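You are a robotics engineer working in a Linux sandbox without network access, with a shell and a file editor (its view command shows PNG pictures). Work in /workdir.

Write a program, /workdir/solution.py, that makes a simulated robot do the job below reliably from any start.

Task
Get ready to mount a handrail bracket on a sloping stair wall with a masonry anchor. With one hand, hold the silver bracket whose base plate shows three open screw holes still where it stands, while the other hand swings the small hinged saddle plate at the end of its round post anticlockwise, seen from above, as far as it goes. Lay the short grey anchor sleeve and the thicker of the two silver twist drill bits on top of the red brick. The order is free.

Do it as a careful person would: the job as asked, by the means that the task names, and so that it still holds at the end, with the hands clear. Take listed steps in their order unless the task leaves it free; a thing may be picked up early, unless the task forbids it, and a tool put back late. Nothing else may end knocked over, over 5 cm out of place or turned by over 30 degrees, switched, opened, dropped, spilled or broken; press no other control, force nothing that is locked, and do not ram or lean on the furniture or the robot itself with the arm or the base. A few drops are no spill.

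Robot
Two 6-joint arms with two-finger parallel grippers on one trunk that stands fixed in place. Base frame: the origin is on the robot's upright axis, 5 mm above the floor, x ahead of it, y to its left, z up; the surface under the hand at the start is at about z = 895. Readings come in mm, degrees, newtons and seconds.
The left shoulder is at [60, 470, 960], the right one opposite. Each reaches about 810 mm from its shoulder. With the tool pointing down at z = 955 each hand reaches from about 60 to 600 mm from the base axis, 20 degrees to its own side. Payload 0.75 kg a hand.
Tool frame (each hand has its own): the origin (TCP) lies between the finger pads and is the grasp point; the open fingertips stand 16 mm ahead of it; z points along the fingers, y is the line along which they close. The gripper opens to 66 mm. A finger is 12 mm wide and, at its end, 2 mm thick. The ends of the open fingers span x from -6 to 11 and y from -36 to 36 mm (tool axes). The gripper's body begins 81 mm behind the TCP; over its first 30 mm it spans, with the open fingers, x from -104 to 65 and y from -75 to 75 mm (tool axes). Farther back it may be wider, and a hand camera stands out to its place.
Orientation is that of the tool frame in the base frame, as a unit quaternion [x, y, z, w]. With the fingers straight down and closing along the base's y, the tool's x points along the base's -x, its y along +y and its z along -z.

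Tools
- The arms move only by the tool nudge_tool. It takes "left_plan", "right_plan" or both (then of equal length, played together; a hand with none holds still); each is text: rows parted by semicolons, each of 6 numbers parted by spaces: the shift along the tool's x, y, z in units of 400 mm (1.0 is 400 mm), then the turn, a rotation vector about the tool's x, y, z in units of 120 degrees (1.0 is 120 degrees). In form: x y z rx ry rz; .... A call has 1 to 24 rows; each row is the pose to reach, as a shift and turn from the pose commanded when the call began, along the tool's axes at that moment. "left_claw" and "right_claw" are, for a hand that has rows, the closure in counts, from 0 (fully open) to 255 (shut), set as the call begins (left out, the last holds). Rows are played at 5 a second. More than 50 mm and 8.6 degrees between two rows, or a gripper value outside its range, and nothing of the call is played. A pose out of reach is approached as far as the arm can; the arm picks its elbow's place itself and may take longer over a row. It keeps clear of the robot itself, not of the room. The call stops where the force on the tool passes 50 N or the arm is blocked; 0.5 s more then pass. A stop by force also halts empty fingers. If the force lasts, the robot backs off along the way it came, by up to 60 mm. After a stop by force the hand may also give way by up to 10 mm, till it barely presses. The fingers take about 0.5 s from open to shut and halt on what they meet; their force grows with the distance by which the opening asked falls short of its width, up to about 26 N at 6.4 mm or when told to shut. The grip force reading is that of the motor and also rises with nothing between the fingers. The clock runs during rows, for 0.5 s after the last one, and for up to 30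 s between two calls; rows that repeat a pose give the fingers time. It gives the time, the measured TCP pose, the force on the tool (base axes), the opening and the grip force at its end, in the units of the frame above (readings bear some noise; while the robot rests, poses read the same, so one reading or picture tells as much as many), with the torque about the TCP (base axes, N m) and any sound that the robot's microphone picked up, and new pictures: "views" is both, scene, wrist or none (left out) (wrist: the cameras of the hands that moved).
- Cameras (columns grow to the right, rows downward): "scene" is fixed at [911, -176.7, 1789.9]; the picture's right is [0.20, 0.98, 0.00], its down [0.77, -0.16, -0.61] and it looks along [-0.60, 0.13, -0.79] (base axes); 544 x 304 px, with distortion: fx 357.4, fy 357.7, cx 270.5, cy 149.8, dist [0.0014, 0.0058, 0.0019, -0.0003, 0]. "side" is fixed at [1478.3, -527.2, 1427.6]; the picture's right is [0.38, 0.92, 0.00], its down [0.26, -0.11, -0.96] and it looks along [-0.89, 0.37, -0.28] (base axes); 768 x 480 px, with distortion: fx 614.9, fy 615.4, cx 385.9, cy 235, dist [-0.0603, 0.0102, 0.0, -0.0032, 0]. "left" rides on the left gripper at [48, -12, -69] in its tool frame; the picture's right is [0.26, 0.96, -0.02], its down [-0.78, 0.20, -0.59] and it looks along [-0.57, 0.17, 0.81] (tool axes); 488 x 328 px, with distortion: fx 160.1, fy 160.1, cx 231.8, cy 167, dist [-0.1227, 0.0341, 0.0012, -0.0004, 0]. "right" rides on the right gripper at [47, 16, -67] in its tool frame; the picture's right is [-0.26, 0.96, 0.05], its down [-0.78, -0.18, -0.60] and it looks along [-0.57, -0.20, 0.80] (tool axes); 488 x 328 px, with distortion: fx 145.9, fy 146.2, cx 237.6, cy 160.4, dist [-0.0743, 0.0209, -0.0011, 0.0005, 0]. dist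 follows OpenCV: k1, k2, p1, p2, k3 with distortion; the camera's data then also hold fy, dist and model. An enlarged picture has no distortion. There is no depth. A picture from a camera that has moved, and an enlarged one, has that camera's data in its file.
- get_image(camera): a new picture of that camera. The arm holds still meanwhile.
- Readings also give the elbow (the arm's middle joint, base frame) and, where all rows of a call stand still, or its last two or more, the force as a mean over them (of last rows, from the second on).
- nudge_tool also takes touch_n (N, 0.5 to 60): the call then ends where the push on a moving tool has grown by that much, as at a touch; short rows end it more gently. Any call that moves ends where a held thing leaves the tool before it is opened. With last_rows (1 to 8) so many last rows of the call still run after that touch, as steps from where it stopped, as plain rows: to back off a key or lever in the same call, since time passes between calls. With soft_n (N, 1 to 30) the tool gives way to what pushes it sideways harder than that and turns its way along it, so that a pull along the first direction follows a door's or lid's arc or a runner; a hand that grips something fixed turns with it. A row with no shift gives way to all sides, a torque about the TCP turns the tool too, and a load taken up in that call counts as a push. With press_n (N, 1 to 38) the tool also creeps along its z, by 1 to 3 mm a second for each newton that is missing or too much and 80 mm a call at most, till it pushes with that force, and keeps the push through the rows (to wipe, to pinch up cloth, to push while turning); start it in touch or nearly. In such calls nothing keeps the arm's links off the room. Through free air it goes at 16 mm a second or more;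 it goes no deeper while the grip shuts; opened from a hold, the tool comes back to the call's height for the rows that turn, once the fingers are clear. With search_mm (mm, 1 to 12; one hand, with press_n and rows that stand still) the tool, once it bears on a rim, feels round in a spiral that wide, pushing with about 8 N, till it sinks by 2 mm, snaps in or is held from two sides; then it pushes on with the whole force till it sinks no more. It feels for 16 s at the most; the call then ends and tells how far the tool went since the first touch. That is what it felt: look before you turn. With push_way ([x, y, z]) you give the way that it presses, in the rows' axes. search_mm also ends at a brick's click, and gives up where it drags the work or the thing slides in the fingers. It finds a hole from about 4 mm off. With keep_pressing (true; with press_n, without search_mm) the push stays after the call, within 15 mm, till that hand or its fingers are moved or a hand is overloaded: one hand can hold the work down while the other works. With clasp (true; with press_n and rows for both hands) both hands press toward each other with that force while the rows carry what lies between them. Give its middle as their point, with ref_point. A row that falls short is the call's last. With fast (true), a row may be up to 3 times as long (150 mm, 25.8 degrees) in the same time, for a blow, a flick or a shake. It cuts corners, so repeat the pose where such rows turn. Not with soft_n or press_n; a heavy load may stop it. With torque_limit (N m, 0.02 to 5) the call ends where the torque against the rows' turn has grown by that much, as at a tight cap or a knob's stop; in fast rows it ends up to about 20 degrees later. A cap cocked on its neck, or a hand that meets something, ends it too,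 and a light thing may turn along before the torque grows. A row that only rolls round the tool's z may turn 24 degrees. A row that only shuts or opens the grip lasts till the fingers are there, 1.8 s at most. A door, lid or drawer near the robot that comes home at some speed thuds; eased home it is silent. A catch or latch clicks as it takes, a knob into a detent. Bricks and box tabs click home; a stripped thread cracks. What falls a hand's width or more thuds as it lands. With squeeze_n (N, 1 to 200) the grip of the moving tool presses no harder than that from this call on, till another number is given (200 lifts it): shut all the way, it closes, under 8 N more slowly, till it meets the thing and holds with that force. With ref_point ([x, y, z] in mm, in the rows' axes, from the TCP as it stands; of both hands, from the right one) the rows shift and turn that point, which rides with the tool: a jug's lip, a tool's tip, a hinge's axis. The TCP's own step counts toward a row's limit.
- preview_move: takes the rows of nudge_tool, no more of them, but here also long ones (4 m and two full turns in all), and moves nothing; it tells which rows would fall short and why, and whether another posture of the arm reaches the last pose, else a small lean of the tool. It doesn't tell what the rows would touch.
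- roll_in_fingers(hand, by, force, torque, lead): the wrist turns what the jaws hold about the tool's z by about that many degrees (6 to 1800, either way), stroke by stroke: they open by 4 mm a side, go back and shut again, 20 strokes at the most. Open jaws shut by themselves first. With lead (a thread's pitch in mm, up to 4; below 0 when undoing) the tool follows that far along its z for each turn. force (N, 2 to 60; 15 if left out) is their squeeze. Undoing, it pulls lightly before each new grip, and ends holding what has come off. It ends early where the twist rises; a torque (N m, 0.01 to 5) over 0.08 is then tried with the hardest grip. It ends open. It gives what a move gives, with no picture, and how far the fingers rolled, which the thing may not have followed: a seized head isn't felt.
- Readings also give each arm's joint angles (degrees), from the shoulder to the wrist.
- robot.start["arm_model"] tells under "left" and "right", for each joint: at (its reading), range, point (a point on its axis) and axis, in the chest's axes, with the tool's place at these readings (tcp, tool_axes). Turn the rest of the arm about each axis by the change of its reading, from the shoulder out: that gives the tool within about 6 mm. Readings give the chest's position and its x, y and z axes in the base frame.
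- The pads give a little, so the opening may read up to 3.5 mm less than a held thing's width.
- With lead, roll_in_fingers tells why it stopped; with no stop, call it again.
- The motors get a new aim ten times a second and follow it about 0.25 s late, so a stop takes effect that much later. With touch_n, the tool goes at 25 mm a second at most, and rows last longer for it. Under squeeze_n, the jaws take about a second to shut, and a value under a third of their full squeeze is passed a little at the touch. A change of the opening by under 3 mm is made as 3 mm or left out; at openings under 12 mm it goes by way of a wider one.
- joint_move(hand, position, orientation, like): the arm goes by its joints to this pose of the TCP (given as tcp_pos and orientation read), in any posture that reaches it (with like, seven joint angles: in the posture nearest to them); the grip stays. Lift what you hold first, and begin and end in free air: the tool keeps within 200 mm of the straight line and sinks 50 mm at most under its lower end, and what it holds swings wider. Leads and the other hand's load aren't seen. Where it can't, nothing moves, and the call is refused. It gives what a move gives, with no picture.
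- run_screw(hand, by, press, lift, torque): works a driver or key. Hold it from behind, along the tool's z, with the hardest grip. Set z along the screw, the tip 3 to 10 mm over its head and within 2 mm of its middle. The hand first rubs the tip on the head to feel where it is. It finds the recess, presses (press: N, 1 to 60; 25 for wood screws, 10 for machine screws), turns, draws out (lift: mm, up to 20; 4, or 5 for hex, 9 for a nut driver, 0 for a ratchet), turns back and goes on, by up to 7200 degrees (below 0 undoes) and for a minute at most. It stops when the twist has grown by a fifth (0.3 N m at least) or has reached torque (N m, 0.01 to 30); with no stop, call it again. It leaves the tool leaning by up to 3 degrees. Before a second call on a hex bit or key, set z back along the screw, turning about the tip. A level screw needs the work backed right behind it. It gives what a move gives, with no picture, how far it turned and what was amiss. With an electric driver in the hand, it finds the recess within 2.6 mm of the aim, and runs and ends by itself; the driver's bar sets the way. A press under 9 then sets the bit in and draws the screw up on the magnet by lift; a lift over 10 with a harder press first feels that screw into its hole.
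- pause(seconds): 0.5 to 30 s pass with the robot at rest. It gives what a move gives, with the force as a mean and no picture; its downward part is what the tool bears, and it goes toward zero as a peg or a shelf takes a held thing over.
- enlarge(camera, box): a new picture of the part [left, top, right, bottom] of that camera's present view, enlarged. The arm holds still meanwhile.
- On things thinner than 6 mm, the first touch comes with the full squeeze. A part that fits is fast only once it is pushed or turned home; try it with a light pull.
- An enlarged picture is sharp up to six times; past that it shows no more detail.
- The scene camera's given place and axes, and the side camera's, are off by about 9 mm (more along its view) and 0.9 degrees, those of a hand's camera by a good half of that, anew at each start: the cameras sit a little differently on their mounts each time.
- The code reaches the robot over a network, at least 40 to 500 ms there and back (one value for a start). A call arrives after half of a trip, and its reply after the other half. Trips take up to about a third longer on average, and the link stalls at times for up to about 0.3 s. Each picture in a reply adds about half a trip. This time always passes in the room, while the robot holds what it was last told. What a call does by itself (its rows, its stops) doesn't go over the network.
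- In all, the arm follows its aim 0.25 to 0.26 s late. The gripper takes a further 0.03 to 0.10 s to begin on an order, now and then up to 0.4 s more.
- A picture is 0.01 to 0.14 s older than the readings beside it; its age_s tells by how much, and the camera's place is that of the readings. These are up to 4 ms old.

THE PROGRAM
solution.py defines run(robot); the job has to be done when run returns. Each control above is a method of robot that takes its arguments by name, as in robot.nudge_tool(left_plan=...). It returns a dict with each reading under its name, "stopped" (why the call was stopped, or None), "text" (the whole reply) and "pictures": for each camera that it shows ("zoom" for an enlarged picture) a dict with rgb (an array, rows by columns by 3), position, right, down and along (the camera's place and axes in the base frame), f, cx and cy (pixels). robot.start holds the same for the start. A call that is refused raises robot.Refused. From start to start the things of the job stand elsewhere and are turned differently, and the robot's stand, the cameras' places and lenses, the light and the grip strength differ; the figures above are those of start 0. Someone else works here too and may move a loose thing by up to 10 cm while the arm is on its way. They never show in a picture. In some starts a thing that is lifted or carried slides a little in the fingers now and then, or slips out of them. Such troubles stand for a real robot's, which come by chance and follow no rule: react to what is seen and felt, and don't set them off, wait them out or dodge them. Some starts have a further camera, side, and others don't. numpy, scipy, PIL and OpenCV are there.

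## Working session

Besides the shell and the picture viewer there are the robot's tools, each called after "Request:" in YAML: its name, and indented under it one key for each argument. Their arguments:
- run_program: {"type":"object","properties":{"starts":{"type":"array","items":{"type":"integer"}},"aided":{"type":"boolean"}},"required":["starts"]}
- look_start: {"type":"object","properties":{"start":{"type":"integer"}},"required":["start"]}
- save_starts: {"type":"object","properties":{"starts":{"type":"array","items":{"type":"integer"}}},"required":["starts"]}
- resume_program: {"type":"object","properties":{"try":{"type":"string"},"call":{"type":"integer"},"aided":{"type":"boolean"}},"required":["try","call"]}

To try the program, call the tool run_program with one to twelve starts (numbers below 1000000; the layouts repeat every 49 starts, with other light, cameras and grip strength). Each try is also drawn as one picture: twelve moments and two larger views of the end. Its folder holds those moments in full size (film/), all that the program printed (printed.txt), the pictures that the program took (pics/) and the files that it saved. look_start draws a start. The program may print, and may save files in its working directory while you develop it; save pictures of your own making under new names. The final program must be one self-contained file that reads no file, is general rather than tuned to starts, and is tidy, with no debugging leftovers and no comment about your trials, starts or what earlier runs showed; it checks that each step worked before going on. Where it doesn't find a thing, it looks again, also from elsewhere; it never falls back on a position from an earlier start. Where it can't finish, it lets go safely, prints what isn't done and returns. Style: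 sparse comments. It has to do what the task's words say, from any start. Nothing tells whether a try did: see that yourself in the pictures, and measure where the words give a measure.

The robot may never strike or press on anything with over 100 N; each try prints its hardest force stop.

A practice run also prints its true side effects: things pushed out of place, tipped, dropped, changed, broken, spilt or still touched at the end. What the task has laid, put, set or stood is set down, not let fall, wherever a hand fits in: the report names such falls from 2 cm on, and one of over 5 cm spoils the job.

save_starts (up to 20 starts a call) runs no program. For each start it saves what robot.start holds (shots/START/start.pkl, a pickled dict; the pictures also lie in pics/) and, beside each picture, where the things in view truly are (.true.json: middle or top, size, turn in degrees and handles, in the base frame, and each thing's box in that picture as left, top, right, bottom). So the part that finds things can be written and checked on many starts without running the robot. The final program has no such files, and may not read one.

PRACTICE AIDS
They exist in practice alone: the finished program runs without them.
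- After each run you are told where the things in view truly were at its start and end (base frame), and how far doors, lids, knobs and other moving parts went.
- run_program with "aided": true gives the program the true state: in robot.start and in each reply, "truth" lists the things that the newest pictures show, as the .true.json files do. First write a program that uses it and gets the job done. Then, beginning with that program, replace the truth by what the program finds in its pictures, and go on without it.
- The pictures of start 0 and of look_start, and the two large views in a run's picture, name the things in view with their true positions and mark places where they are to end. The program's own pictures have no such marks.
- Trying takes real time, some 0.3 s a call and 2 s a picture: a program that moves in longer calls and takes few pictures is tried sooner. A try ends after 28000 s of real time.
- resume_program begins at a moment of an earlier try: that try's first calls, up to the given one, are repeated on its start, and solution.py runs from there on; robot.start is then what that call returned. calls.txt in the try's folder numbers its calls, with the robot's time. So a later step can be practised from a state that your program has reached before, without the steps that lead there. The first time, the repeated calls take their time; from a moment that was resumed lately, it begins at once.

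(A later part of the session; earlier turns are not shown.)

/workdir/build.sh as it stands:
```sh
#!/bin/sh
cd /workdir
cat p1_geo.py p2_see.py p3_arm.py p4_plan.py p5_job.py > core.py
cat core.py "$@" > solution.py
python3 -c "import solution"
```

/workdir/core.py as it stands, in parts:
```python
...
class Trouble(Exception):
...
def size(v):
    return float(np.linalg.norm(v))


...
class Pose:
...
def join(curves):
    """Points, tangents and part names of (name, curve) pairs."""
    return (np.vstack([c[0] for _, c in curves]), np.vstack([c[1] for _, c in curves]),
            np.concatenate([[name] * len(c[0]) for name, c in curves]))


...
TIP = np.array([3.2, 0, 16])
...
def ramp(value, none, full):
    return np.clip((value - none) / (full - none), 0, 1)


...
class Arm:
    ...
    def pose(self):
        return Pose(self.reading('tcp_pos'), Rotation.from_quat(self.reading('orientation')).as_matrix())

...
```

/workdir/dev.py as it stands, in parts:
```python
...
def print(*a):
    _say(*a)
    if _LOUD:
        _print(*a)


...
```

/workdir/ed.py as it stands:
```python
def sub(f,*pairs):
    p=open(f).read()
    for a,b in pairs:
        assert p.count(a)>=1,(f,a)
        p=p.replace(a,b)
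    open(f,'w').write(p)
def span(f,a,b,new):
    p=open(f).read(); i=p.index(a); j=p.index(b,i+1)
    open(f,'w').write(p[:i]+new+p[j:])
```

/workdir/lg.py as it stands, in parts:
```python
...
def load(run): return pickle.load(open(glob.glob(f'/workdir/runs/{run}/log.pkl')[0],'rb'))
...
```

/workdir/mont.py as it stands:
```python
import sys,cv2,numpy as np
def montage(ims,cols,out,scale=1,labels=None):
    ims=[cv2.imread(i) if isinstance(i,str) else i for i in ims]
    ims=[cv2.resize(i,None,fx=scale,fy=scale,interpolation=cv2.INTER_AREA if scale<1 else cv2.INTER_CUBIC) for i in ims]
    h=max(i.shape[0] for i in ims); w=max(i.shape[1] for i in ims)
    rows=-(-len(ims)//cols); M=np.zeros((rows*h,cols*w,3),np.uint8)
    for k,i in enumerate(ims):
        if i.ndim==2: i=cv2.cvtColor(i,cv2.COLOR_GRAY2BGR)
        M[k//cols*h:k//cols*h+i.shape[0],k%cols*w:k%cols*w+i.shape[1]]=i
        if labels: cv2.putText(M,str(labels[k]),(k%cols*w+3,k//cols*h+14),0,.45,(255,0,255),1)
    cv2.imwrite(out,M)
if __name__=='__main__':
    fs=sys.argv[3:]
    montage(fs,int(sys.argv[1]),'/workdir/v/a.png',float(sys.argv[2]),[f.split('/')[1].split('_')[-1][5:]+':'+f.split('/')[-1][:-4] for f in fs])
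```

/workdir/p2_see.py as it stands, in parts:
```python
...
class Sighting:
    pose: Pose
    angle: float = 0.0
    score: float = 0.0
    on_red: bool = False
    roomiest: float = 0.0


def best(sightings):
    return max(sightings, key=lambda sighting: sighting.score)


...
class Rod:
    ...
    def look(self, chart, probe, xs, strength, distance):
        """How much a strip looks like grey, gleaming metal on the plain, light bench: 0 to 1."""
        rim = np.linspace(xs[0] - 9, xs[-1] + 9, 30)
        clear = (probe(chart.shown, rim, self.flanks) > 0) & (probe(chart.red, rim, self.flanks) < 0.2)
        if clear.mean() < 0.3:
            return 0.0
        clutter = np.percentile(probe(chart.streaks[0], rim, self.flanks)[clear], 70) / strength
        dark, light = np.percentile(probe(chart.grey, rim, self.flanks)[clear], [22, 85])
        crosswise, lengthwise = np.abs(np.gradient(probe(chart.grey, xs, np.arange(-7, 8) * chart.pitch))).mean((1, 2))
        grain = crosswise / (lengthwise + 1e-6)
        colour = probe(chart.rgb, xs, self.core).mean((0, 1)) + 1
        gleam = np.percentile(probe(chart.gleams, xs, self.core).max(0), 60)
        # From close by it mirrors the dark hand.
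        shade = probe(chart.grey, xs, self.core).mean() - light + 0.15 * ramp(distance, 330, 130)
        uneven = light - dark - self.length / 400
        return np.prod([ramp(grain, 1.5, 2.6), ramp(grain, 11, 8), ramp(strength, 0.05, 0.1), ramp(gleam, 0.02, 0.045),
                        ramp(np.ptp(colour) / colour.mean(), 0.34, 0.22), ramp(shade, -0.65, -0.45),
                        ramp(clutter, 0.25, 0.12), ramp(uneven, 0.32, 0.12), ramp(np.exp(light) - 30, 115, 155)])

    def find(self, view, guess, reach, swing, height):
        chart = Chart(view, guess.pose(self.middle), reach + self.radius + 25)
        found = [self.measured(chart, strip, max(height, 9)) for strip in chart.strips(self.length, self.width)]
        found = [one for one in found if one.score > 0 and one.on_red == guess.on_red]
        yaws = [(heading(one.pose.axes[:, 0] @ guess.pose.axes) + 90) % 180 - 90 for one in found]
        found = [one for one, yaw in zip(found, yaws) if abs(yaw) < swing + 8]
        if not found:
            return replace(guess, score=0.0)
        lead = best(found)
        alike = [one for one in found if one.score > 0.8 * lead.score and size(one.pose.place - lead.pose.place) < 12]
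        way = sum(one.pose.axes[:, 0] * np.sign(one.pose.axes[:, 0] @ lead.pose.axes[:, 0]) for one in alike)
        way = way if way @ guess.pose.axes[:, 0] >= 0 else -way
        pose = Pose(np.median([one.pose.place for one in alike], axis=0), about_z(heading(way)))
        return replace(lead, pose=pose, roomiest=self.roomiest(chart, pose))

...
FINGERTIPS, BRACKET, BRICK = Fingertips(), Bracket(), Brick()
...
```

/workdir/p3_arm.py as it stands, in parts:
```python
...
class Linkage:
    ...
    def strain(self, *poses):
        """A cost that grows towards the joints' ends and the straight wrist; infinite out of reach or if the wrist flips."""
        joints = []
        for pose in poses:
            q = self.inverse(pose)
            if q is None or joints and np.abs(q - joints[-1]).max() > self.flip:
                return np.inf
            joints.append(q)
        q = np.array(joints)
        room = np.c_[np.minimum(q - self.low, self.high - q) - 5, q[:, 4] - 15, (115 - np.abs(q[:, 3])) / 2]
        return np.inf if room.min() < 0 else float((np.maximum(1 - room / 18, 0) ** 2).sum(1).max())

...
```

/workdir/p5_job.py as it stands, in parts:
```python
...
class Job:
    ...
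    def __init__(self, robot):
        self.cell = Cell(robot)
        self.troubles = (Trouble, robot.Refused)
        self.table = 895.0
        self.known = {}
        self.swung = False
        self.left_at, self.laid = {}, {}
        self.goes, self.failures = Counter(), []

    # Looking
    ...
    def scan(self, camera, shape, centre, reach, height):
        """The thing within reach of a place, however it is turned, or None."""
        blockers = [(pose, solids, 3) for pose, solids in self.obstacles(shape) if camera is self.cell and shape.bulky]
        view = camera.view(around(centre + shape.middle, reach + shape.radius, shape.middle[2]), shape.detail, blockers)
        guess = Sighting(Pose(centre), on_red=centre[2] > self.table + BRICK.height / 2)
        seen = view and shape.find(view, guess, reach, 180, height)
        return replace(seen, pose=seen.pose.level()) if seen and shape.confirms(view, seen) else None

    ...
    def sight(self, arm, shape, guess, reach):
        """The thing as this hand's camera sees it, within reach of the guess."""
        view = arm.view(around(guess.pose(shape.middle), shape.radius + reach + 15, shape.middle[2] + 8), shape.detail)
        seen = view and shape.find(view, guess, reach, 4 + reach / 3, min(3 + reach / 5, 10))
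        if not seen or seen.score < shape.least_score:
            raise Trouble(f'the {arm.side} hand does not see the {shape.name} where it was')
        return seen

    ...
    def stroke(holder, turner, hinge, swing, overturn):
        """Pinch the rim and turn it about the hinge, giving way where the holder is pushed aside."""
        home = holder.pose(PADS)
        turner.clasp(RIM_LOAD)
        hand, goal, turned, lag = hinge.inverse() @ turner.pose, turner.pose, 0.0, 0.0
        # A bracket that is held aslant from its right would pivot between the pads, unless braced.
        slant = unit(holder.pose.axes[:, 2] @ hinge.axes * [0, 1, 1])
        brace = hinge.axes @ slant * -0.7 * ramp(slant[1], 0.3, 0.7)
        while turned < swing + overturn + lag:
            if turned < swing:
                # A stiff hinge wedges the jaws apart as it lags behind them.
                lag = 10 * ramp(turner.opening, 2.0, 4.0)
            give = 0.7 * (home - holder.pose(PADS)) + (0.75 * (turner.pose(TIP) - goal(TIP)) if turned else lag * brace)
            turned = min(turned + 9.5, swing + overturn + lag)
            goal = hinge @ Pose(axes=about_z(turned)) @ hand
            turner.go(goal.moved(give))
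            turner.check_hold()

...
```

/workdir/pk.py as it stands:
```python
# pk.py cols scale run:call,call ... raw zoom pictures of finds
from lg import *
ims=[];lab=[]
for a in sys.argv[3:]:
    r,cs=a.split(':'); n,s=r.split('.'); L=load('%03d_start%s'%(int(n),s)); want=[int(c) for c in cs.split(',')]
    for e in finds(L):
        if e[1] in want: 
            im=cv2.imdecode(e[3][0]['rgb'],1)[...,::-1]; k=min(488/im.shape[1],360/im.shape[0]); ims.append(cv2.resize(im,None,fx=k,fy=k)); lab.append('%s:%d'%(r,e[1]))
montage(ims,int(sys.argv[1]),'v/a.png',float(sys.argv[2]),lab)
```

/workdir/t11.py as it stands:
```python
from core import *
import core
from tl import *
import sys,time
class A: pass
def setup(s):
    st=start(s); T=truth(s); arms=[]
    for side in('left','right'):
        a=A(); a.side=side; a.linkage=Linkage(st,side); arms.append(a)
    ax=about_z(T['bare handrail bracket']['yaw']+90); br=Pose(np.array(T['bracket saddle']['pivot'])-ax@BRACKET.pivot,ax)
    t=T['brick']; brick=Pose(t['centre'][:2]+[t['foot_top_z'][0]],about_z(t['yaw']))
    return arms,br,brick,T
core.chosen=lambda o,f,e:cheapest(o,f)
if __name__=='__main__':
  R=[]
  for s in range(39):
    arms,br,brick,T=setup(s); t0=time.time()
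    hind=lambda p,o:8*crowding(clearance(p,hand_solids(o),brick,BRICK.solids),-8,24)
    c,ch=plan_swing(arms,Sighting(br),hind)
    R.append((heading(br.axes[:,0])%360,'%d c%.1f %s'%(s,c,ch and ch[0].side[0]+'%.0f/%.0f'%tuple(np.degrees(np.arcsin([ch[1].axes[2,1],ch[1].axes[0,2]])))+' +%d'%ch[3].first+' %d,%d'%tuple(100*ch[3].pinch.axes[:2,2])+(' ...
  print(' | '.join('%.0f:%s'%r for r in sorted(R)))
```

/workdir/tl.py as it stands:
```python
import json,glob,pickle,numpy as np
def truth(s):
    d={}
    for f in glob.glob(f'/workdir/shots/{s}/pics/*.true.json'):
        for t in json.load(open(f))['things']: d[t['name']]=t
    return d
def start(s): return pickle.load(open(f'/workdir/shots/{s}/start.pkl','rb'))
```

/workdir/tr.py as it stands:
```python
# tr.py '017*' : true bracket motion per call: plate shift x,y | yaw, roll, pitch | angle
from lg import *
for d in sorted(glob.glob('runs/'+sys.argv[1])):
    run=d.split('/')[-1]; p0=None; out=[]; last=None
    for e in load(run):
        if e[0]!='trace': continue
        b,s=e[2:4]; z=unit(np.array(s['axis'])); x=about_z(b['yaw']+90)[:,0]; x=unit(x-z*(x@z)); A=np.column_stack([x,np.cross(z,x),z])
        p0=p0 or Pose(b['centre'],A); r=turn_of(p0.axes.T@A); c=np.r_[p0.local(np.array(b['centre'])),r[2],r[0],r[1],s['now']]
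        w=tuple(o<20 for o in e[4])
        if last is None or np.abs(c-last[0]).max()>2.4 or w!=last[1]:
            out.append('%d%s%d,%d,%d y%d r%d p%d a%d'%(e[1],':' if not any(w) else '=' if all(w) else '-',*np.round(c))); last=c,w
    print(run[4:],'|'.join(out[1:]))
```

```bash
cd /workdir && cat > dv.sh <<'E'
#!/bin/sh
# dv.sh 034 : compact dev logs
for d in runs/$1*; do echo "== $d"; cut -c1-90 $d/dev.txt | grep -E "${2:-.}" | sed 's/ [0-9.]*s$//; s/ a0\/0//; s/ill bit/bit/; s/bracket /br /' | tr -s ' ' | tr '\n' ';'; echo; done
E
chmod +x dv.sh; python3 tr.py '034*'; ./dv.sh 034 'a[0-9]+/(3|4)[0-9]|:'
```

```text
start101 22-1,1,0 y0 r0 p0 a0|42=1,-1,0 y0 r0 p0 a0|43=1,0,1 y1 r0 p0 a4|44=1,2,1 y2 r0 p0 a12|45=1,2,1 y2 r0 p0 a18|46=1,2,1 y2 r0 p0 a22|47-1,2,0 y2 r0 p0 a22|59=0,2,1 y1 r0 p1 a22|61=0,4,1 y3 r0 p2 a25|62=0,4,1 y3 r0 p2 a33|63=0,4,1 y3 r0 p2 a40|64-0,4,1 y2 r0 p1 a40|76:-1,0,0 y0 r0 p0 a40
start107 19-0,0,0 y0 r0 p0 a0|37=0,0,0 y0 r0 p0 a8|38=-1,0,0 y0 r0 p0 a17|39=0,0,0 y0 r0 p0 a28|40=0,0,0 y1 r0 p0 a37|41=0,-1,1 y3 r-1 p1 a40|42-0,-1,0 y3 r0 p1 a40|49:-1,-1,0 y2 r0 p0 a40
start114 37=0,0,0 y0 r0 p0 a0|38=0,0,0 y1 r-1 p0 a4|39=0,-1,0 y1 r-1 p0 a15|40=-1,0,0 y1 r0 p1 a23|41=-1,0,0 y1 r-1 p0 a34|42=-2,-1,0 y2 r-1 p0 a40|44--1,-2,0 y3 r0 p2 a40|52:-1,-3,-1 y2 r1 p0 a40
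start61 25-0,0,0 y0 r0 p0 a0|43=0,1,0 y0 r0 p0 a0|45=1,0,0 y1 r0 p0 a9|46=1,-1,0 y1 r0 p0 a18|47=1,-1,0 y1 r0 p1 a27|48=1,-1,0 y1 r0 p1 a36|49=0,-1,0 y3 r0 p2 a40|50-0,-1,0 y2 r0 p2 a40|60:-1,-1,0 y1 r0 p0 a40
start84 24-0,0,1 y0 r-1 p0 a0|41=0,0,1 y2 r0 p1 a1|42=-1,-1,1 y4 r1 p2 a9|43=-1,-1,1 y4 r1 p2 a20|44=-2,-1,1 y5 r1 p2 a29|45=-2,-1,1 y6 r1 p2 a36|46--2,-1,1 y6 r1 p2 a36|61=-2,-1,1 y6 r0 p3 a36|63=-6,-5,2 y11 r0 p6 a36|65--6,-5,2 y11 r0 p6 a36|79=-5,-5,2 y11 r-1 p6 a36|80=-6,-7,3 y14 r-1 p8 a37|83--7,-9,3 y16 r-2 p9 a39|98:-9,-10,0 y14 r0 p0 a39|105--9,-10,1 y14 r-1 p0 a39|106-3,-5,5 y0 r0 p0 a39|111:3,-3,0 y1 r0 p0 a39
== runs/034_start101
 67 br s0.71 d[-7 -6 -4] y1 a40/40; 77 br s0.70 d[5 1 3] y2 a39/40; 85 br s0.60 d[ 17 -10 3] y-1 a36/40;anchor sleeve: the left arm has no way to its goal;
== runs/034_start107
 45 br s0.70 d[ 3 -6 -8] y1 a39/40; 50 br s0.77 d[ 2 -5 -2] y1 a39/40; 58 br s0.68 d[-4 13 -2] y-0 a41/40;
== runs/034_start114
 47 br s0.69 d[1 5 1] y1 a41/40; 53 br s0.73 d[10 6 13] y1 a41/40; 62 br s0.55 d[39 14 13] y0 a52/40;anchor sleeve: no hand can take the anchor sleeve to the brick;
== runs/034_start61
 53 br s0.66 d[ 6 6 17] y-2 a39/40; 61 br s0.75 d[-2 0 2] y2 a39/40; 69 br s0.71 d[ 3 15 2] y-0 a41/40;
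== runs/034_start84
 49 br s0.66 d[-1 7 -6] y-4 a36/36; 52 br s0.67 d[ 0 8 -4] y-4 a37/36; 55 br s0.69 d[ 0 8 -3] y-4 a36/36; 68 br s0.62 d[-5 8 -1] y-4 a36/36; 71 br s0.67 d[-5 9 0] y-4 a36/36; 74 br s0.69 d[-5 9 0] y-4 a37/36; 86 br s0.63 d[-9 8 3] y-3 a38/39; 99 br s0.60 d[ 6 -4 -6] y-3 a41/39;112 br s0.69 d[ 6 -8 -7] y-2 a39/39;119 br s0.62 d[-22 13 -6] y-0 a39/39;anchor sleeve: the left arm finds no way to its goal;
```

```bash
cd /workdir; for s in 84 101 114; do echo == $s; grep -B9 -A7 'sleeve:' runs/034_start$s/dev.txt | cut -c1-70 | sed 's/ [0-9.]*s$//; s/ a0\/0//' | tr -s ' ' | tr '\n' ';'; echo; done; cat jt.py
```

```text
== 84
210 brick* s0.76 d[ 2 -6 -9] y-3;237 brick s0.86 d[ 2 -8 -7] y1;243 ill bit s0.91 d[ 5 -6 -7] y-1;244 brick s0.86 d[ 2 -7 -7] y1;248 sleeve s0.55 d[ 4 -3 -7] y1;253 sleeve s1.00 d[ 2 8 -7] y-5;256 sleeve s1.00 d[ 0 4 -7] y-4;258 sleeve s1.00 d[ 0 4 -7] y-5;284 sleeve s1.00 d[-1 4 -3] y-5;anchor sleeve: the left arm finds no way to its goal;329 brick s0.86 d[ 2 -8 -7] y1;335 ill bit s0.91 d[ 5 -6 -7] y-1;336 brick s0.86 d[ 2 -7 -7] y1;340 sleeve s0.12 d[ 4 -3 -7] y2;350 sleeve s1.00 d[ 0 13 -7] y-3;353 sleeve s1.00 d[ 2 6 -7] y-3;356 sleeve s1.00 d[ 4 4 -7] y-4;
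== 101
104 ill bit s1.00 d[ -4 -10 3] y-3;143 brick s0.97 d[ 6 -5 2] y-1;144 brick* s0.49 d[ 1 -9 1] y-1;173 brick s0.91 d[ 5 -7 3] y-2;177 ill bit s0.90 d[ 3 -4 3] y-2;178 brick s0.91 d[ 5 -7 3] y-2;182 sleeve s1.00 d[ 6 -4 2] y-11;187 sleeve s0.80 d[ 5 -1 2] y-1;190 sleeve s1.00 d[2 3 2] y-1;anchor sleeve: the left arm has no way to its goal;198 brick s0.91 d[ 5 -7 3] y-2;202 ill bit s0.89 d[ 3 -4 3] y-2;203 brick s0.92 d[ 5 -7 3] y-2;207 sleeve s0.97 d[ 6 -4 2] y-11;212 sleeve s0.54 d[ 4 -2 2] y-2;215 sleeve s1.00 d[2 1 2] y-0;217 sleeve s1.00 d[2 3 2] y-1;
== 114
 83 ill bit s0.86 d[-3 19 13] y5;120 ill bit s0.70 d[ 1 11 -1] y7;153 brick s0.79 d[-3 0 12] y-1;154 brick* s0.31 d[4 7 2] y4;192 brick s0.76 d[ 0 1 12] y-1;196 ill bit s0.89 d[-1 -6 13] y-0;197 brick s0.76 d[ 0 1 12] y-1;203 sleeve s0.28 d[ 7 1 12] y1;210 sleeve s0.84 d[151 149 12] y-59;anchor sleeve: no hand can take the anchor sleeve to the brick;212 brick s0.76 d[-1 1 12] y-1;216 ill bit s0.89 d[-1 -6 13] y-0;217 brick s0.76 d[ 0 1 12] y-1;223 sleeve s0.29 d[ 7 1 12] y1;230 sleeve s0.77 d[-39 11 12] y-2;235 sleeve s1.00 d[-12 13 12] y3;238 sleeve s0.96 d[-3 13 12] y4;
from lg import *
from tl import start
def series(L,s,side):
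    st=start(s%49) ; K=Linkage(st,side)
    out=[]; cmd=None; last=None
    for e in L:
        if e[0]=='start': st=e[1]
        if cmd is None: cmd=Pose(st[side+'_tcp_pos'],Rotation.from_quat(st[side+'_orientation']).as_matrix())
        if e[0]!='call' or e[2]!='nudge_tool': continue
        r=e[4]; m=Pose(r[side+'_tcp_pos'],Rotation.from_quat(r[side+'_orientation']).as_matrix())
        if side+'_plan' in e[3]:
            rows=e[3][side+'_plan'].split(';'); v=np.array(rows[-1].split(),float)
            cmd=cmd@Pose(v[:3]*400,turn(v[3:]*120))
            out.append((e[1],len(rows),K.inverse(cmd),np.array(r[side+'_joint angles'])[K.used]*K.signs,cmd,m,r))
        if r['stopped']: cmd=m
    return out
if __name__=='__main__':
    np.set_printoptions(precision=1,suppress=True,linewidth=200,floatmode='fixed',sign=' ')
    L=load(sys.argv[1]); S=series(L,int(sys.argv[1].split('start')[1]),sys.argv[2])
    for a,b in zip(S,S[1:]):
        if int(sys.argv[3])<=b[0]<=int(sys.argv[4]):
            print(b[0],b[1],'da',b[2]-a[2],'dq',b[3]-a[3],'lag',b[2]-b[3],'tip',b[5](TIP)-a[5](TIP))
    print(b[3])
```

```bash
cd /workdir && cat > jq.py <<'E'
# jq.py 34.84 left a b : joints, tip
from lg import *
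n,s=sys.argv[1].split('.'); L=load('%03d_start%s'%(int(n),s)); k=sys.argv[2]; a,b=map(int,sys.argv[3:5]); I=lambda v:','.join('%d'%round(x) for x in v); last=None
for e in L:
    if e[0]=='call' and a<=e[1]<=b and k+'_plan' in e[3]:
        R=e[4]; P=Pose(R[k+'_tcp_pos'],Rotation.from_quat(R[k+'_orientation']).as_matrix()); c=np.r_[P(TIP),R[k+'_gripper_width']]
        if last is None or size(c-last)>float((sys.argv[5:] or [0])[0]) or e[1]==b: print(e[1],'n%d'%len(e[3][k+'_plan'].split(';')),'q',I(np.delete(R[k+'_joint angles'],2)),'tip',I(P(TIP)),'w%.0f'%R[k+'_gripper_width']); last=c
E
python3 jq.py 34.84 left 250 328 6; python3 jq.py 34.84 left 345 460 12;python3 jq.py 34.101 left 184 196;  python3 jq.py 34.101 left 208 300 10; python3 pk.py 4 0.8 34.84:248,340 34.114:203,210,230 34.101:182,212
```

```text
250 n9 q 35,-5,92,-6,65,-167 tip 432,238,1095 w66
251 n6 q 35,-4,112,-8,43,-165 tip 429,239,985 w66
254 n1 q 35,-4,112,-8,42,-164 tip 429,240,983 w42
255 n9 q 31,-4,130,-5,5,-175 tip 446,244,950 w42
257 n4 q 32,1,123,-3,16,-175 tip 450,233,926 w42
259 n1 q 32,2,123,-3,16,-175 tip 450,233,926 w20
262 n1 q 32,3,122,-3,17,-175 tip 451,234,919 w20
266 n1 q 32,4,122,-4,16,-174 tip 452,233,911 w20
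269 n1 q 31,5,123,-2,15,-176 tip 452,234,903 w20
272 n1 q 31,6,123,-3,13,-176 tip 453,234,897 w20
278 n1 q 31,5,124,-4,13,-175 tip 453,235,903 w20
280 n1 q 31,4,124,-3,13,-176 tip 453,234,912 w20
282 n1 q 31,3,124,-2,13,-176 tip 454,233,919 w20
283 n1 q 31,2,124,-4,13,-175 tip 455,234,921 w42
285 n1 q 31,2,124,-3,13,-175 tip 455,234,921 w20
289 n1 q 32,2,126,-3,10,-176 tip 450,233,915 w20
293 n1 q 31,2,128,-5,5,-174 tip 448,236,910 w20
301 n1 q 31,2,129,-4,4,-174 tip 444,239,905 w20
302 n1 q 31,4,127,-3,8,-175 tip 448,236,900 w20
306 n1 q 31,6,123,-2,13,-176 tip 452,233,897 w20
310 n1 q 31,6,123,-3,13,-176 tip 453,234,896 w14
315 n2 q 31,6,123,-3,13,-176 tip 453,234,896 w8
318 n1 q 32,4,123,-3,14,-176 tip 451,231,905 w8
320 n1 q 32,4,123,-4,14,-175 tip 452,232,913 w8
322 n2 q 32,3,123,-2,14,-176 tip 452,230,918 w16
324 n1 q 32,2,123,-3,14,-176 tip 453,231,926 w16
326 n5 q 32,-6,127,-3,13,-176 tip 436,240,959 w16
328 n2 q 36,-15,79,0,118,0 tip 253,327,1182 w66
351 n8 q 30,-4,87,0,73,-1 tip 424,260,1103 w66
352 n6 q 30,-3,108,0,51,0 tip 425,259,987 w66
354 n1 q 30,-2,108,0,51,0 tip 424,259,984 w42
355 n5 q 31,2,109,0,45,1 tip 435,246,950 w42
357 n4 q 31,6,110,0,41,0 tip 443,241,928 w42
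359 n1 q 31,6,110,1,41,-1 tip 442,240,926 w20
364 n1 q 31,7,110,0,39,-1 tip 444,241,914 w20
369 n1 q 31,8,111,0,37,-1 tip 444,242,902 w20
382 n1 q 31,6,112,0,35,0 tip 444,240,917 w20
384 n1 q 31,5,112,0,35,-1 tip 444,239,922 w42
387 n1 q 30,5,112,1,38,-1 tip 442,243,923 w20
393 n1 q 30,6,113,1,37,-2 tip 439,244,907 w20
404 n1 q 30,8,113,1,34,-2 tip 442,245,896 w15
413 n1 q 30,6,113,1,35,-1 tip 442,244,908 w8
417 n4 q 30,0,105,1,49,-1 tip 442,243,993 w8
418 n9 q 28,39,45,0,70,-28 tip 615,175,990 w8
422 n1 q 27,41,42,-1,73,-35 tip 617,187,983 w8
427 n1 q 28,42,43,-1,72,-34 tip 617,185,970 w8
441 n1 q 27,40,45,-1,70,-34 tip 617,188,979 w16
442 n5 q 27,37,44,-1,75,-34 tip 605,194,1010 w16
443 n5 q 28,31,40,-1,74,-34 tip 604,194,1101 w16
444 n17 q 36,-18,78,0,118,0 tip 246,331,1196 w16
445 n2 q 37,-18,78,0,118,0 tip 244,331,1196 w66
184 n10 q 26,2,82,13,62,166 tip 481,215,1112 w66
185 n6 q 26,3,103,18,40,159 tip 478,216,1000 w66
188 n1 q 26,3,103,18,40,159 tip 478,215,999 w42
189 n7 q 31,5,114,10,13,176 tip 493,199,969 w42
191 n1 q 31,4,114,11,13,174 tip 491,198,972 w42
192 n1 q 31,4,114,11,13,174 tip 492,199,977 w42
193 n5 q 31,-3,118,12,13,173 tip 472,214,1003 w42
194 n6 q 31,-13,115,11,11,175 tip 472,216,1119 w42
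195 n24 q 29,-18,88,6,87,60 tip 334,287,1174 w42
196 n15 q 37,-14,72,0,122,0 tip 253,328,1208 w42
208 n24 q 26,-4,80,10,80,119 tip 417,247,1144 w66
209 n10 q 26,2,82,13,62,166 tip 479,217,1118 w66
210 n6 q 26,3,103,18,40,159 tip 479,216,1002 w66
213 n1 q 26,3,103,18,40,159 tip 479,215,1001 w42
214 n6 q 30,6,108,10,25,174 tip 493,200,968 w42
216 n4 q 31,8,113,11,12,175 tip 500,195,947 w42
218 n1 q 31,8,113,11,11,175 tip 500,195,947 w20
222 n1 q 30,10,110,10,19,175 tip 500,199,935 w20
227 n1 q 31,11,110,10,18,176 tip 499,197,925 w20
240 n1 q 30,10,111,11,16,174 tip 501,199,935 w20
242 n1 q 30,10,111,9,16,176 tip 503,201,941 w42
246 n1 q 31,8,117,17,4,170 tip 500,198,943 w20
252 n1 q 31,8,118,15,4,172 tip 493,203,933 w20
261 n1 q 31,10,116,15,7,171 tip 498,201,924 w20
275 n2 q 31,11,116,18,5,169 tip 501,200,917 w8
278 n1 q 31,10,116,17,6,170 tip 500,199,928 w8
281 n1 q 31,8,116,11,6,175 tip 500,199,941 w8
282 n4 q 31,1,116,16,4,171 tip 500,199,1014 w8
283 n24 q 30,15,93,15,22,33 tip 557,159,1010 w8
284 n24 q 32,32,62,2,42,-92 tip 615,117,1009 w8
285 n10 q 33,41,46,-2,52,-140 tip 637,101,1008 w8
291 n1 q 33,41,47,-4,52,-136 tip 638,108,998 w8
294 n1 q 34,41,48,-5,51,-136 tip 637,108,988 w8
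300 n1 q 34,41,50,-5,48,-135 tip 638,106,982 w8
```

View /workdir/v/a.png

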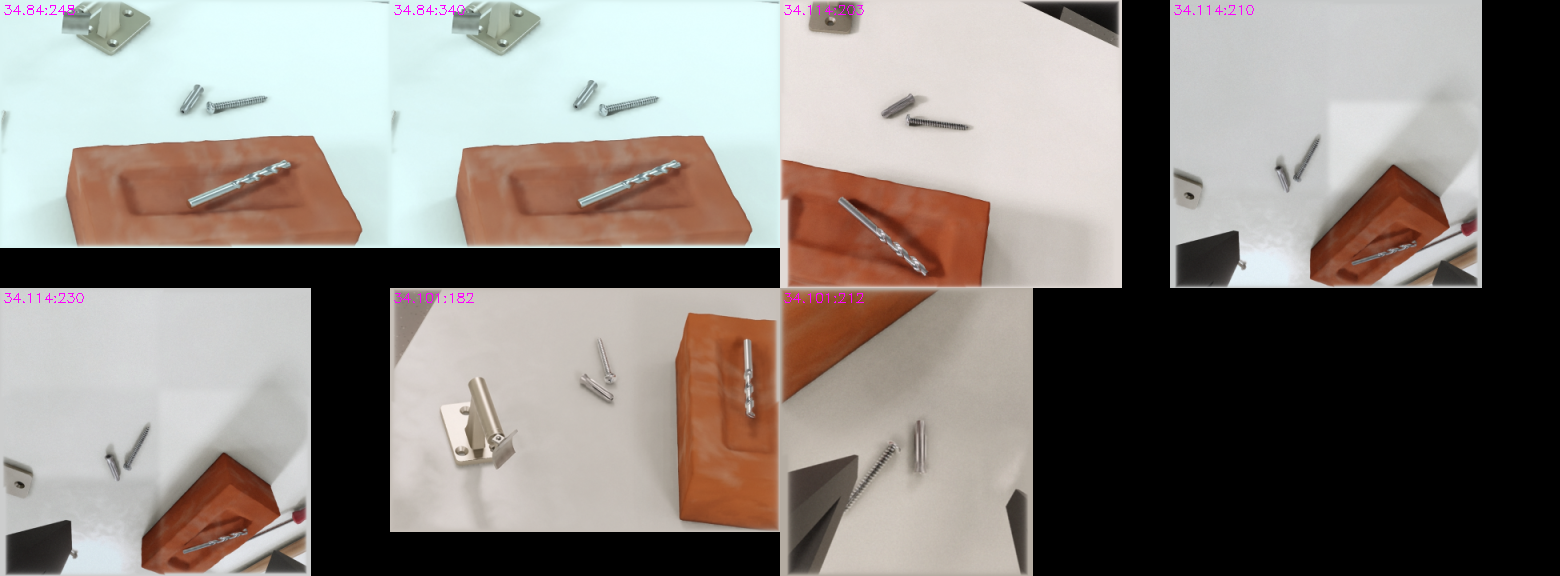

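```bash
cd /workdir && cat t32.py t33.py t24.py | cut -c1-260
```

```text
# t32.py PATTERN [limit]: re-run rod finds that were near the truth but scored low; prints the weak factors
from lg import *
import core
last=[]; prod=np.prod; meas=Rod.measured; rec=[]
def p(x): last[:]=[x]; return prod(x)
def m(self,c,s,h):
    last[:]=[[1]]; core.np.prod=p; r=meas(self,c,s,h); core.np.prod=prod; rec.append((r,last[0])); return r
Rod.measured=m
N='grain< grain> strength gleam colour shade clutter even light'.split(); lim=float(sys.argv[2]) if sys.argv[2:] else 0.6
for d in sorted(glob.glob('runs/'+sys.argv[1])):
    o=[]
    for e in finds(load(d[5:])):
        sh=SH[e[2]]
        if sh.bulky or not e[8] or e[7][3]>lim or size((e[7][0]-e[8][0])[:2])>25: continue
        rec.clear(); s=sh.find(view_of(e[3]),sg(e[4]),*e[5])
        if not rec: continue
        r,f=max(rec,key=lambda x:x[0].score); o.append('%d%s %.2f(%s)'%(e[1],e[2][-1],s.score,' '.join(['%s%.1f'%(n,v) for n,v in zip(N,f) if v<.85]+['fit%.1f'%(r.score/max(prod(f),1e-6))]*int(r.score<.85*prod(f)))))
    if o: print(d[5:8],d[14:],*o)
# raw look features of every rod candidate, true or not -> feats.pkl
from lg import *
import core
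vals=[]; ramp0=core.ramp; meas=Rod.measured; look=Rod.look; rec=[]
def r(v,a,b): vals.append(float(v)); return ramp0(v,a,b)
def lk(self,*a):
    core.ramp=r; look(self,*a); core.ramp=ramp0; return 1.0*bool(vals)
def m(self,c,s,h):
    vals.clear(); x=meas(self,c,s,h)
    if vals and x.score>0.15: rec.append((x,list(vals)))
    return x
Rod.measured=m; Rod.look=lk; out=[]
for d in sorted(sum([glob.glob('runs/'+a) for a in sys.argv[1:]],[])):
    for e in finds(load(d[5:])):
        sh=SH[e[2]]
        if sh.bulky or not e[8]: continue
        rec.clear(); v=view_of(e[3]); sh.find(v,sg(e[4]),*e[5])
        for x,f in rec: out.append((d[6:8]+'.'+d[14:],e[1],e[2][-1],size(v.eye-x.pose.place),size((x.pose.place-e[8][0])[:2]),x.score,f,x.pose.place))
pickle.dump(out,open('feats.pkl','wb')); print(len(out))
# pick and laying plans for the shots
from t11 import *
out=[]
for s in [int(a) for a in sys.argv[1:]] or range(39):
    arms,br,brick,T=setup(s); taken=[]; o='%d'%s
    hind=lambda p,o:8*sum(crowding(clearance(p,hand_solids(o),a,b.solids),-8,24) for a,b in((brick,BRICK),(br,BRACKET)))
    for rod,n in((BIT,'thick masonry bit'),(SLEEVE,'lead anchor')):
        t=T[n]; place=Pose(np.array(t['centre'])-4.3*Z,about_z(t['yaw']+90))
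        c,ch=plan_pick(arms,rod,place,brick,hind,taken)
        if not ch: o+=' none'; continue
        _,h=plan_laying(ch[0],rod,ch[1],brick,taken); p=h(TIP); co=heading(h.axes[:,1])+90; tl=np.degrees(np.arcsin([ch[2].axes[2,1],h.axes[2,1]]))
        q=Pose(p*[1,1,0]+65*Z+rolling(co,-tl[1]),about_z(co)); g=' g%.0f'%clearance(q,rod.solids,*taken[0]) if taken else ''; taken.append((q,rod.solids))
        o+=' %s c%.0f l%d t%.0f/%.0f (%.0f,%.0f>%.0f)%s'%(ch[0].side[0],c,ch[1],*tl,*p[:2],q.place[1],g)
    out.append(o)
print('\n'.join(out))
```

```bash
cd /workdir && python3 - <<'E'
from ed import *
sub('p3_arm.py',("np.minimum(q - self.low, self.high - q) - 5,","np.minimum(q - self.low, self.high - q) - [5, 5, 5, 5, 5, 18],"))
sub('p5_job.py',("slant * -0.7 *","slant * -7 *"),("else lag * brace","else brace"))
E
./build.sh; python3 t32.py '034*' 0.7; python3 t32.py '027*' 0.7; python3 t24.py | tr '\n' '|'
```

```text
034 101 212e 0.54(fit0.5)
034 114 203e 0.28(shade0.3) 223e 0.29(shade0.3)
034 84 175t 0.50(fit0.5) 248e 0.60(grain>0.8 fit0.7) 340e 0.12(grain>0.1 fit0.8)
027 65 211e 0.55(strength0.6)
027 76 89t 0.00(fit0.0) 209e 0.43(shade0.4)
027 84 162t 0.50(fit0.5) 232e 0.41(grain>0.5)
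0 l c0 l24 t0/0 (32,0>0) l c3 l-24 t0/12 (-48,9>9) g27|1 l c3 l6 t-5/-36 (32,9>0) l c5 l36 t0/24 (-64,9>9) g37|2 l c0 l18 t0/-12 (32,0>0) l c3 l-24 t0/12 (-48,9>9) g27|3 l c3 l-18 t-5/24 (32,0>0) l c6 l-24 t0/36 (-64,9>0) g26|4 l c2 l0 t-5/-24 (32,0>0) l c5 l0 t0/-24 (64,18>18) g25|5 l c1 l18 t0/-12 (-32,0>0) l c3 l30 t0/12 (64,0>0) g37|6 r c4 l-24 t0/-36 (-32,9>1) l c7 l36 t0/36 (64,9>11) g27|7 l c2 l24 t5/-24 (32,0>0) l c5 l-24 t0/36 (-48,18>10) g26|8 l c0 l24 t0/0 (32,0>0) l c3 l-24 t0/12 (-48,9>9) g27|9 l c12 l-12 t-15/-48 (-48,-18>10) l c6 l-18 t0/-36 (-64,-18>-11) g28|10 l c3 l6 t-5/24 (48,0>0) l c3 l36 t0/-12 (-32,0>0) g43|11 l c2 l-30 t0/0 (32,0>0) l c2 l6 t0/-36 (-32,9>1) g31|12 l c1 l6 t0/-24 (32,0>0) l c4 l-24 t0/-24 (-64,0>0) g31|13 l c3 l12 t-5/24 (48,0>0) l c3 l36 t0/-12 (-32,9>9) g40|14 l c1 l12 t0/-24 (32,0>0) l c4 l-30 t0/-12 (-64,9>9) g37|15 l c1 l24 t0/-12 (32,0>0) l c4 l-24 t0/24 (-48,9>9) g27|16 l c15 l6 t-20/-36 (32,9>1) l c7 l30 t0/-12 (64,18>18) g20|17 l c4 l-30 t-5/12 (-32,0>0) l c2 l-30 t0/12 (32,0>0) g47|18 l c12 l12 t-15/-36 (48,9>1) l c8 l30 t0/-48 (-48,27>-7) g34|19 l c3 l6 t-5/-36 (32,9>0) l c5 l-18 t0/36 (-64,9>0) g26|20 l c0 l12 t0/0 (32,0>0) l c2 l-12 t0/12 (-48,9>9) g27|21 l c1 l30 t0/-12 (-32,0>0) l c3 l6 t0/-36 (48,-9>-1) g30|22 l c1 l6 t0/-24 (32,0>0) l c5 l12 t0/36 (-64,0>-7) g36|23 l c0 l24 t0/0 (-32,0>0) l c2 l-18 t0/12 (48,-9>-9) g27|24 l c3 l-12 t-5/-24 (-32,0>0) l c3 l36 t-5/-12 (48,0>0) g43|25 l c3 l6 t-5/24 (-32,0>0) l c3 l0 t0/36 (48,-9>-1) g34|26 l c2 l-6 t-5/24 (-32,0>0) l c3 l-30 t0/0 (64,0>0) g34|27 l c10 l12 t-15/-36 (32,9>1) l c7 l30 t0/-24 (64,18>18) g20|28 l c1 l24 t0/-12 (32,0>0) l c3 l-30 t0/12 (-48,9>9) g27|29 l c2 l18 t0/-24 (32,0>0) l c4 l-30 t0/24 (-48,9>9) g27|30 l c2 l24 t5/-24 (32,0>0) l c3 l6 t0/36 (-48,9>1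) g30|31 l c3 l-18 t0/-24 (48,0>0) l c4 l-24 t0/36 (-32,9>0) g37|32 r c3 l-12 t5/24 (-48,0>0) r c6 l0 t-5/-36 (32,9>2) g47|33 l c2 l-30 t0/12 (32,0>0) l c2 l-30 t0/12 (-32,0>0) g47|34 l c1 l0 t0/-24 (-32,0>0) l c4 l12 t0/24 (64,0>0) g31|35 l c1 l6 t0/12 (48,0>0) l c1 l12 t0/-24 (-32,0>0) g36|36 l c1 l6 t0/-24 (32,0>0) l c4 l6 t0/-36 (-64,9>0) g26|37 l c1 l-12 t0/12 (-32,0>0) l c3 l6 t0/24 (64,0>0) g31|38 r c1 l-6 t0/-12 (32,0>0) r c1 l18 t0/0 (-64,0>0) g31|
```

```bash
cd /workdir && cat t34.py | cut -c1-300; python3 t33.py '020*' '023*' '024*' '026*' '027*' '034*' && python3 - <<'E'
import pickle,numpy as np
from core import ramp
F=pickle.load(open('/workdir/feats.pkl','rb'))
R=[(1.5,2.6),(11,8),(.05,.1),(.02,.045),(.34,.22),(-.65,-.45),(.25,.12),(.32,.12),(115,155)]
N='grain< grain> strength gleam colour shade clutter even light'.split()
def sc(f,R,skip=()): return f[5]*np.prod([ramp(v,*r) for i,(v,r) in enumerate(zip(f[6][-9:],R)) if i not in skip])
for i in(1,5):
  for kind in 'et':
    for true in(1,0):
        B={}
        for f in F:
            if f[2]==kind and (f[4]<28)==true and sc(f,R,(i,))>0.5 and ramp(f[6][-9:][i],*R[i])<0.9:
                k=(f[0],f[1]); 
                if k not in B or sc(f,R)>sc(B[k],R): B[k]=f
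        print(N[i],kind,true,' '.join('%s:%d/%.0f=%.2f'%(k[0],k[1],f[4],f[6][-9:][i]) for k,f in B.items() if true==0 or max(sc(g,R) for g in F if g[:2]==k and g[4]<28)<.8))
E
```

```text
import pickle,numpy as np
from core import ramp
F=pickle.load(open('feats.pkl','rb'))
def ev(R,k2):
    T={};N={}
    for run,call,k,dist,off,fit,f,p in F:
        if p[2]>935: continue
        f=list(f); f[5]+=k2*ramp(dist,330,130)
        s=fit*np.prod([ramp(v,*r) for v,r in zip(f,R)]); D=T if off<(45 if k=='t' else 30) else N; key=(run,call,k)
        if s>D.get(key,(-1,))[0]: D[key]=(s,f,dist)
    t=np.array([v[0] for v in T.values()]); print('true',len(t),'<.25',(t<.25).sum(),'<.55',(t<.55).sum(),'<.8',(t<.8).sum())
    for k,v in sorted(N.items(),key=lambda x:-x[1][0])[:4]: print('  false',k,'%.2f'%v[0],'d%d'%v[2],np.round(v[1][1:],2).tolist(),'true %.2f'%T.get(k,(0,))[0])
    return T
R=[(1.5,2.6),(11,8),(.05,.1),(.02,.045),(.34,.22),(-.6,-.4),(.25,.12),(.45,.25),(115,155)]
T=ev(R,0)
for a,b in((0,140),(140,180),(180,300),(300,600),(600,2000)):
    x=[v[1][5] for q,v in T.items() if q[2]=='e' and a<v[2]<b]; print(a,len(x),np.sort(x)[:4].round(2))
R[5]=(-.65,-.45); R[7]=(.55,.35); ev(R,.15)
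5668
grain> e 1 27.84:232/24=9.58 27.84:700/25=10.12 27.84:704/25=10.00 34.101:212/4=9.12 34.107:169/7=8.41 34.84:248/5=8.48 34.84:340/5=10.57
grain> e 0 26.9:372/359=10.36 26.9:481/359=8.82 27.65:218/216=8.35 27.84:465/81=8.30 27.84:584/82=8.46 27.84:695/82=9.34 27.84:824/82=10.02 27.84:941/82=9.45
grain> t 1 
grain> t 0 
shade e 1 20.9:141/5=-0.50 20.9:242/4=-0.50 23.9:171/6=-0.50 24.52:196/10=-0.51 24.55:195/0=-0.55 26.67:190/2=-0.49 26.9:179/7=-0.51 27.76:209/5=-0.56 34.114:203/7=-0.59 34.114:223/7=-0.59
shade e 0 24.60:975/98=-0.63 26.60:496/144=-0.48 27.84:835/201=-0.48 34.84:350/191=-0.47
shade t 1 
shade t 0 
```

```bash
cd /workdir && python3 - <<'E'
from ed import *
sub('p2_see.py',("ramp(grain, 11, 8)","ramp(grain, 13, 8.5)"),("ramp(shade, -0.65, -0.45)","ramp(shade, -0.74, -0.5)"),
("    roomiest: float = 0.0\n","    roomiest: float = 0.0\n    decoys: tuple = ()\n"),
("        lead = best(found)\n","        lead = max(found, key=lambda one: one.score / 2 ** sum(size(one.pose.place - decoy) < 25 for decoy in guess.decoys))\n"))
sub('p5_job.py',("on_red=centre[2] > self.table + BRICK.height / 2)","on_red=centre[2] > self.table + BRICK.height / 2, decoys=self.decoys)"),
("        self.goes, self.failures = Counter(), []\n","        self.goes, self.failures, self.decoys = Counter(), [], ()\n"),
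("            raise Trouble(f'the {arm.side} hand does not see the","            self.decoys += (guess.pose.place,)\n            raise Trouble(f'the {arm.side} hand does not see the"))
E
./build.sh dev.py
```

```text
(no output)
```

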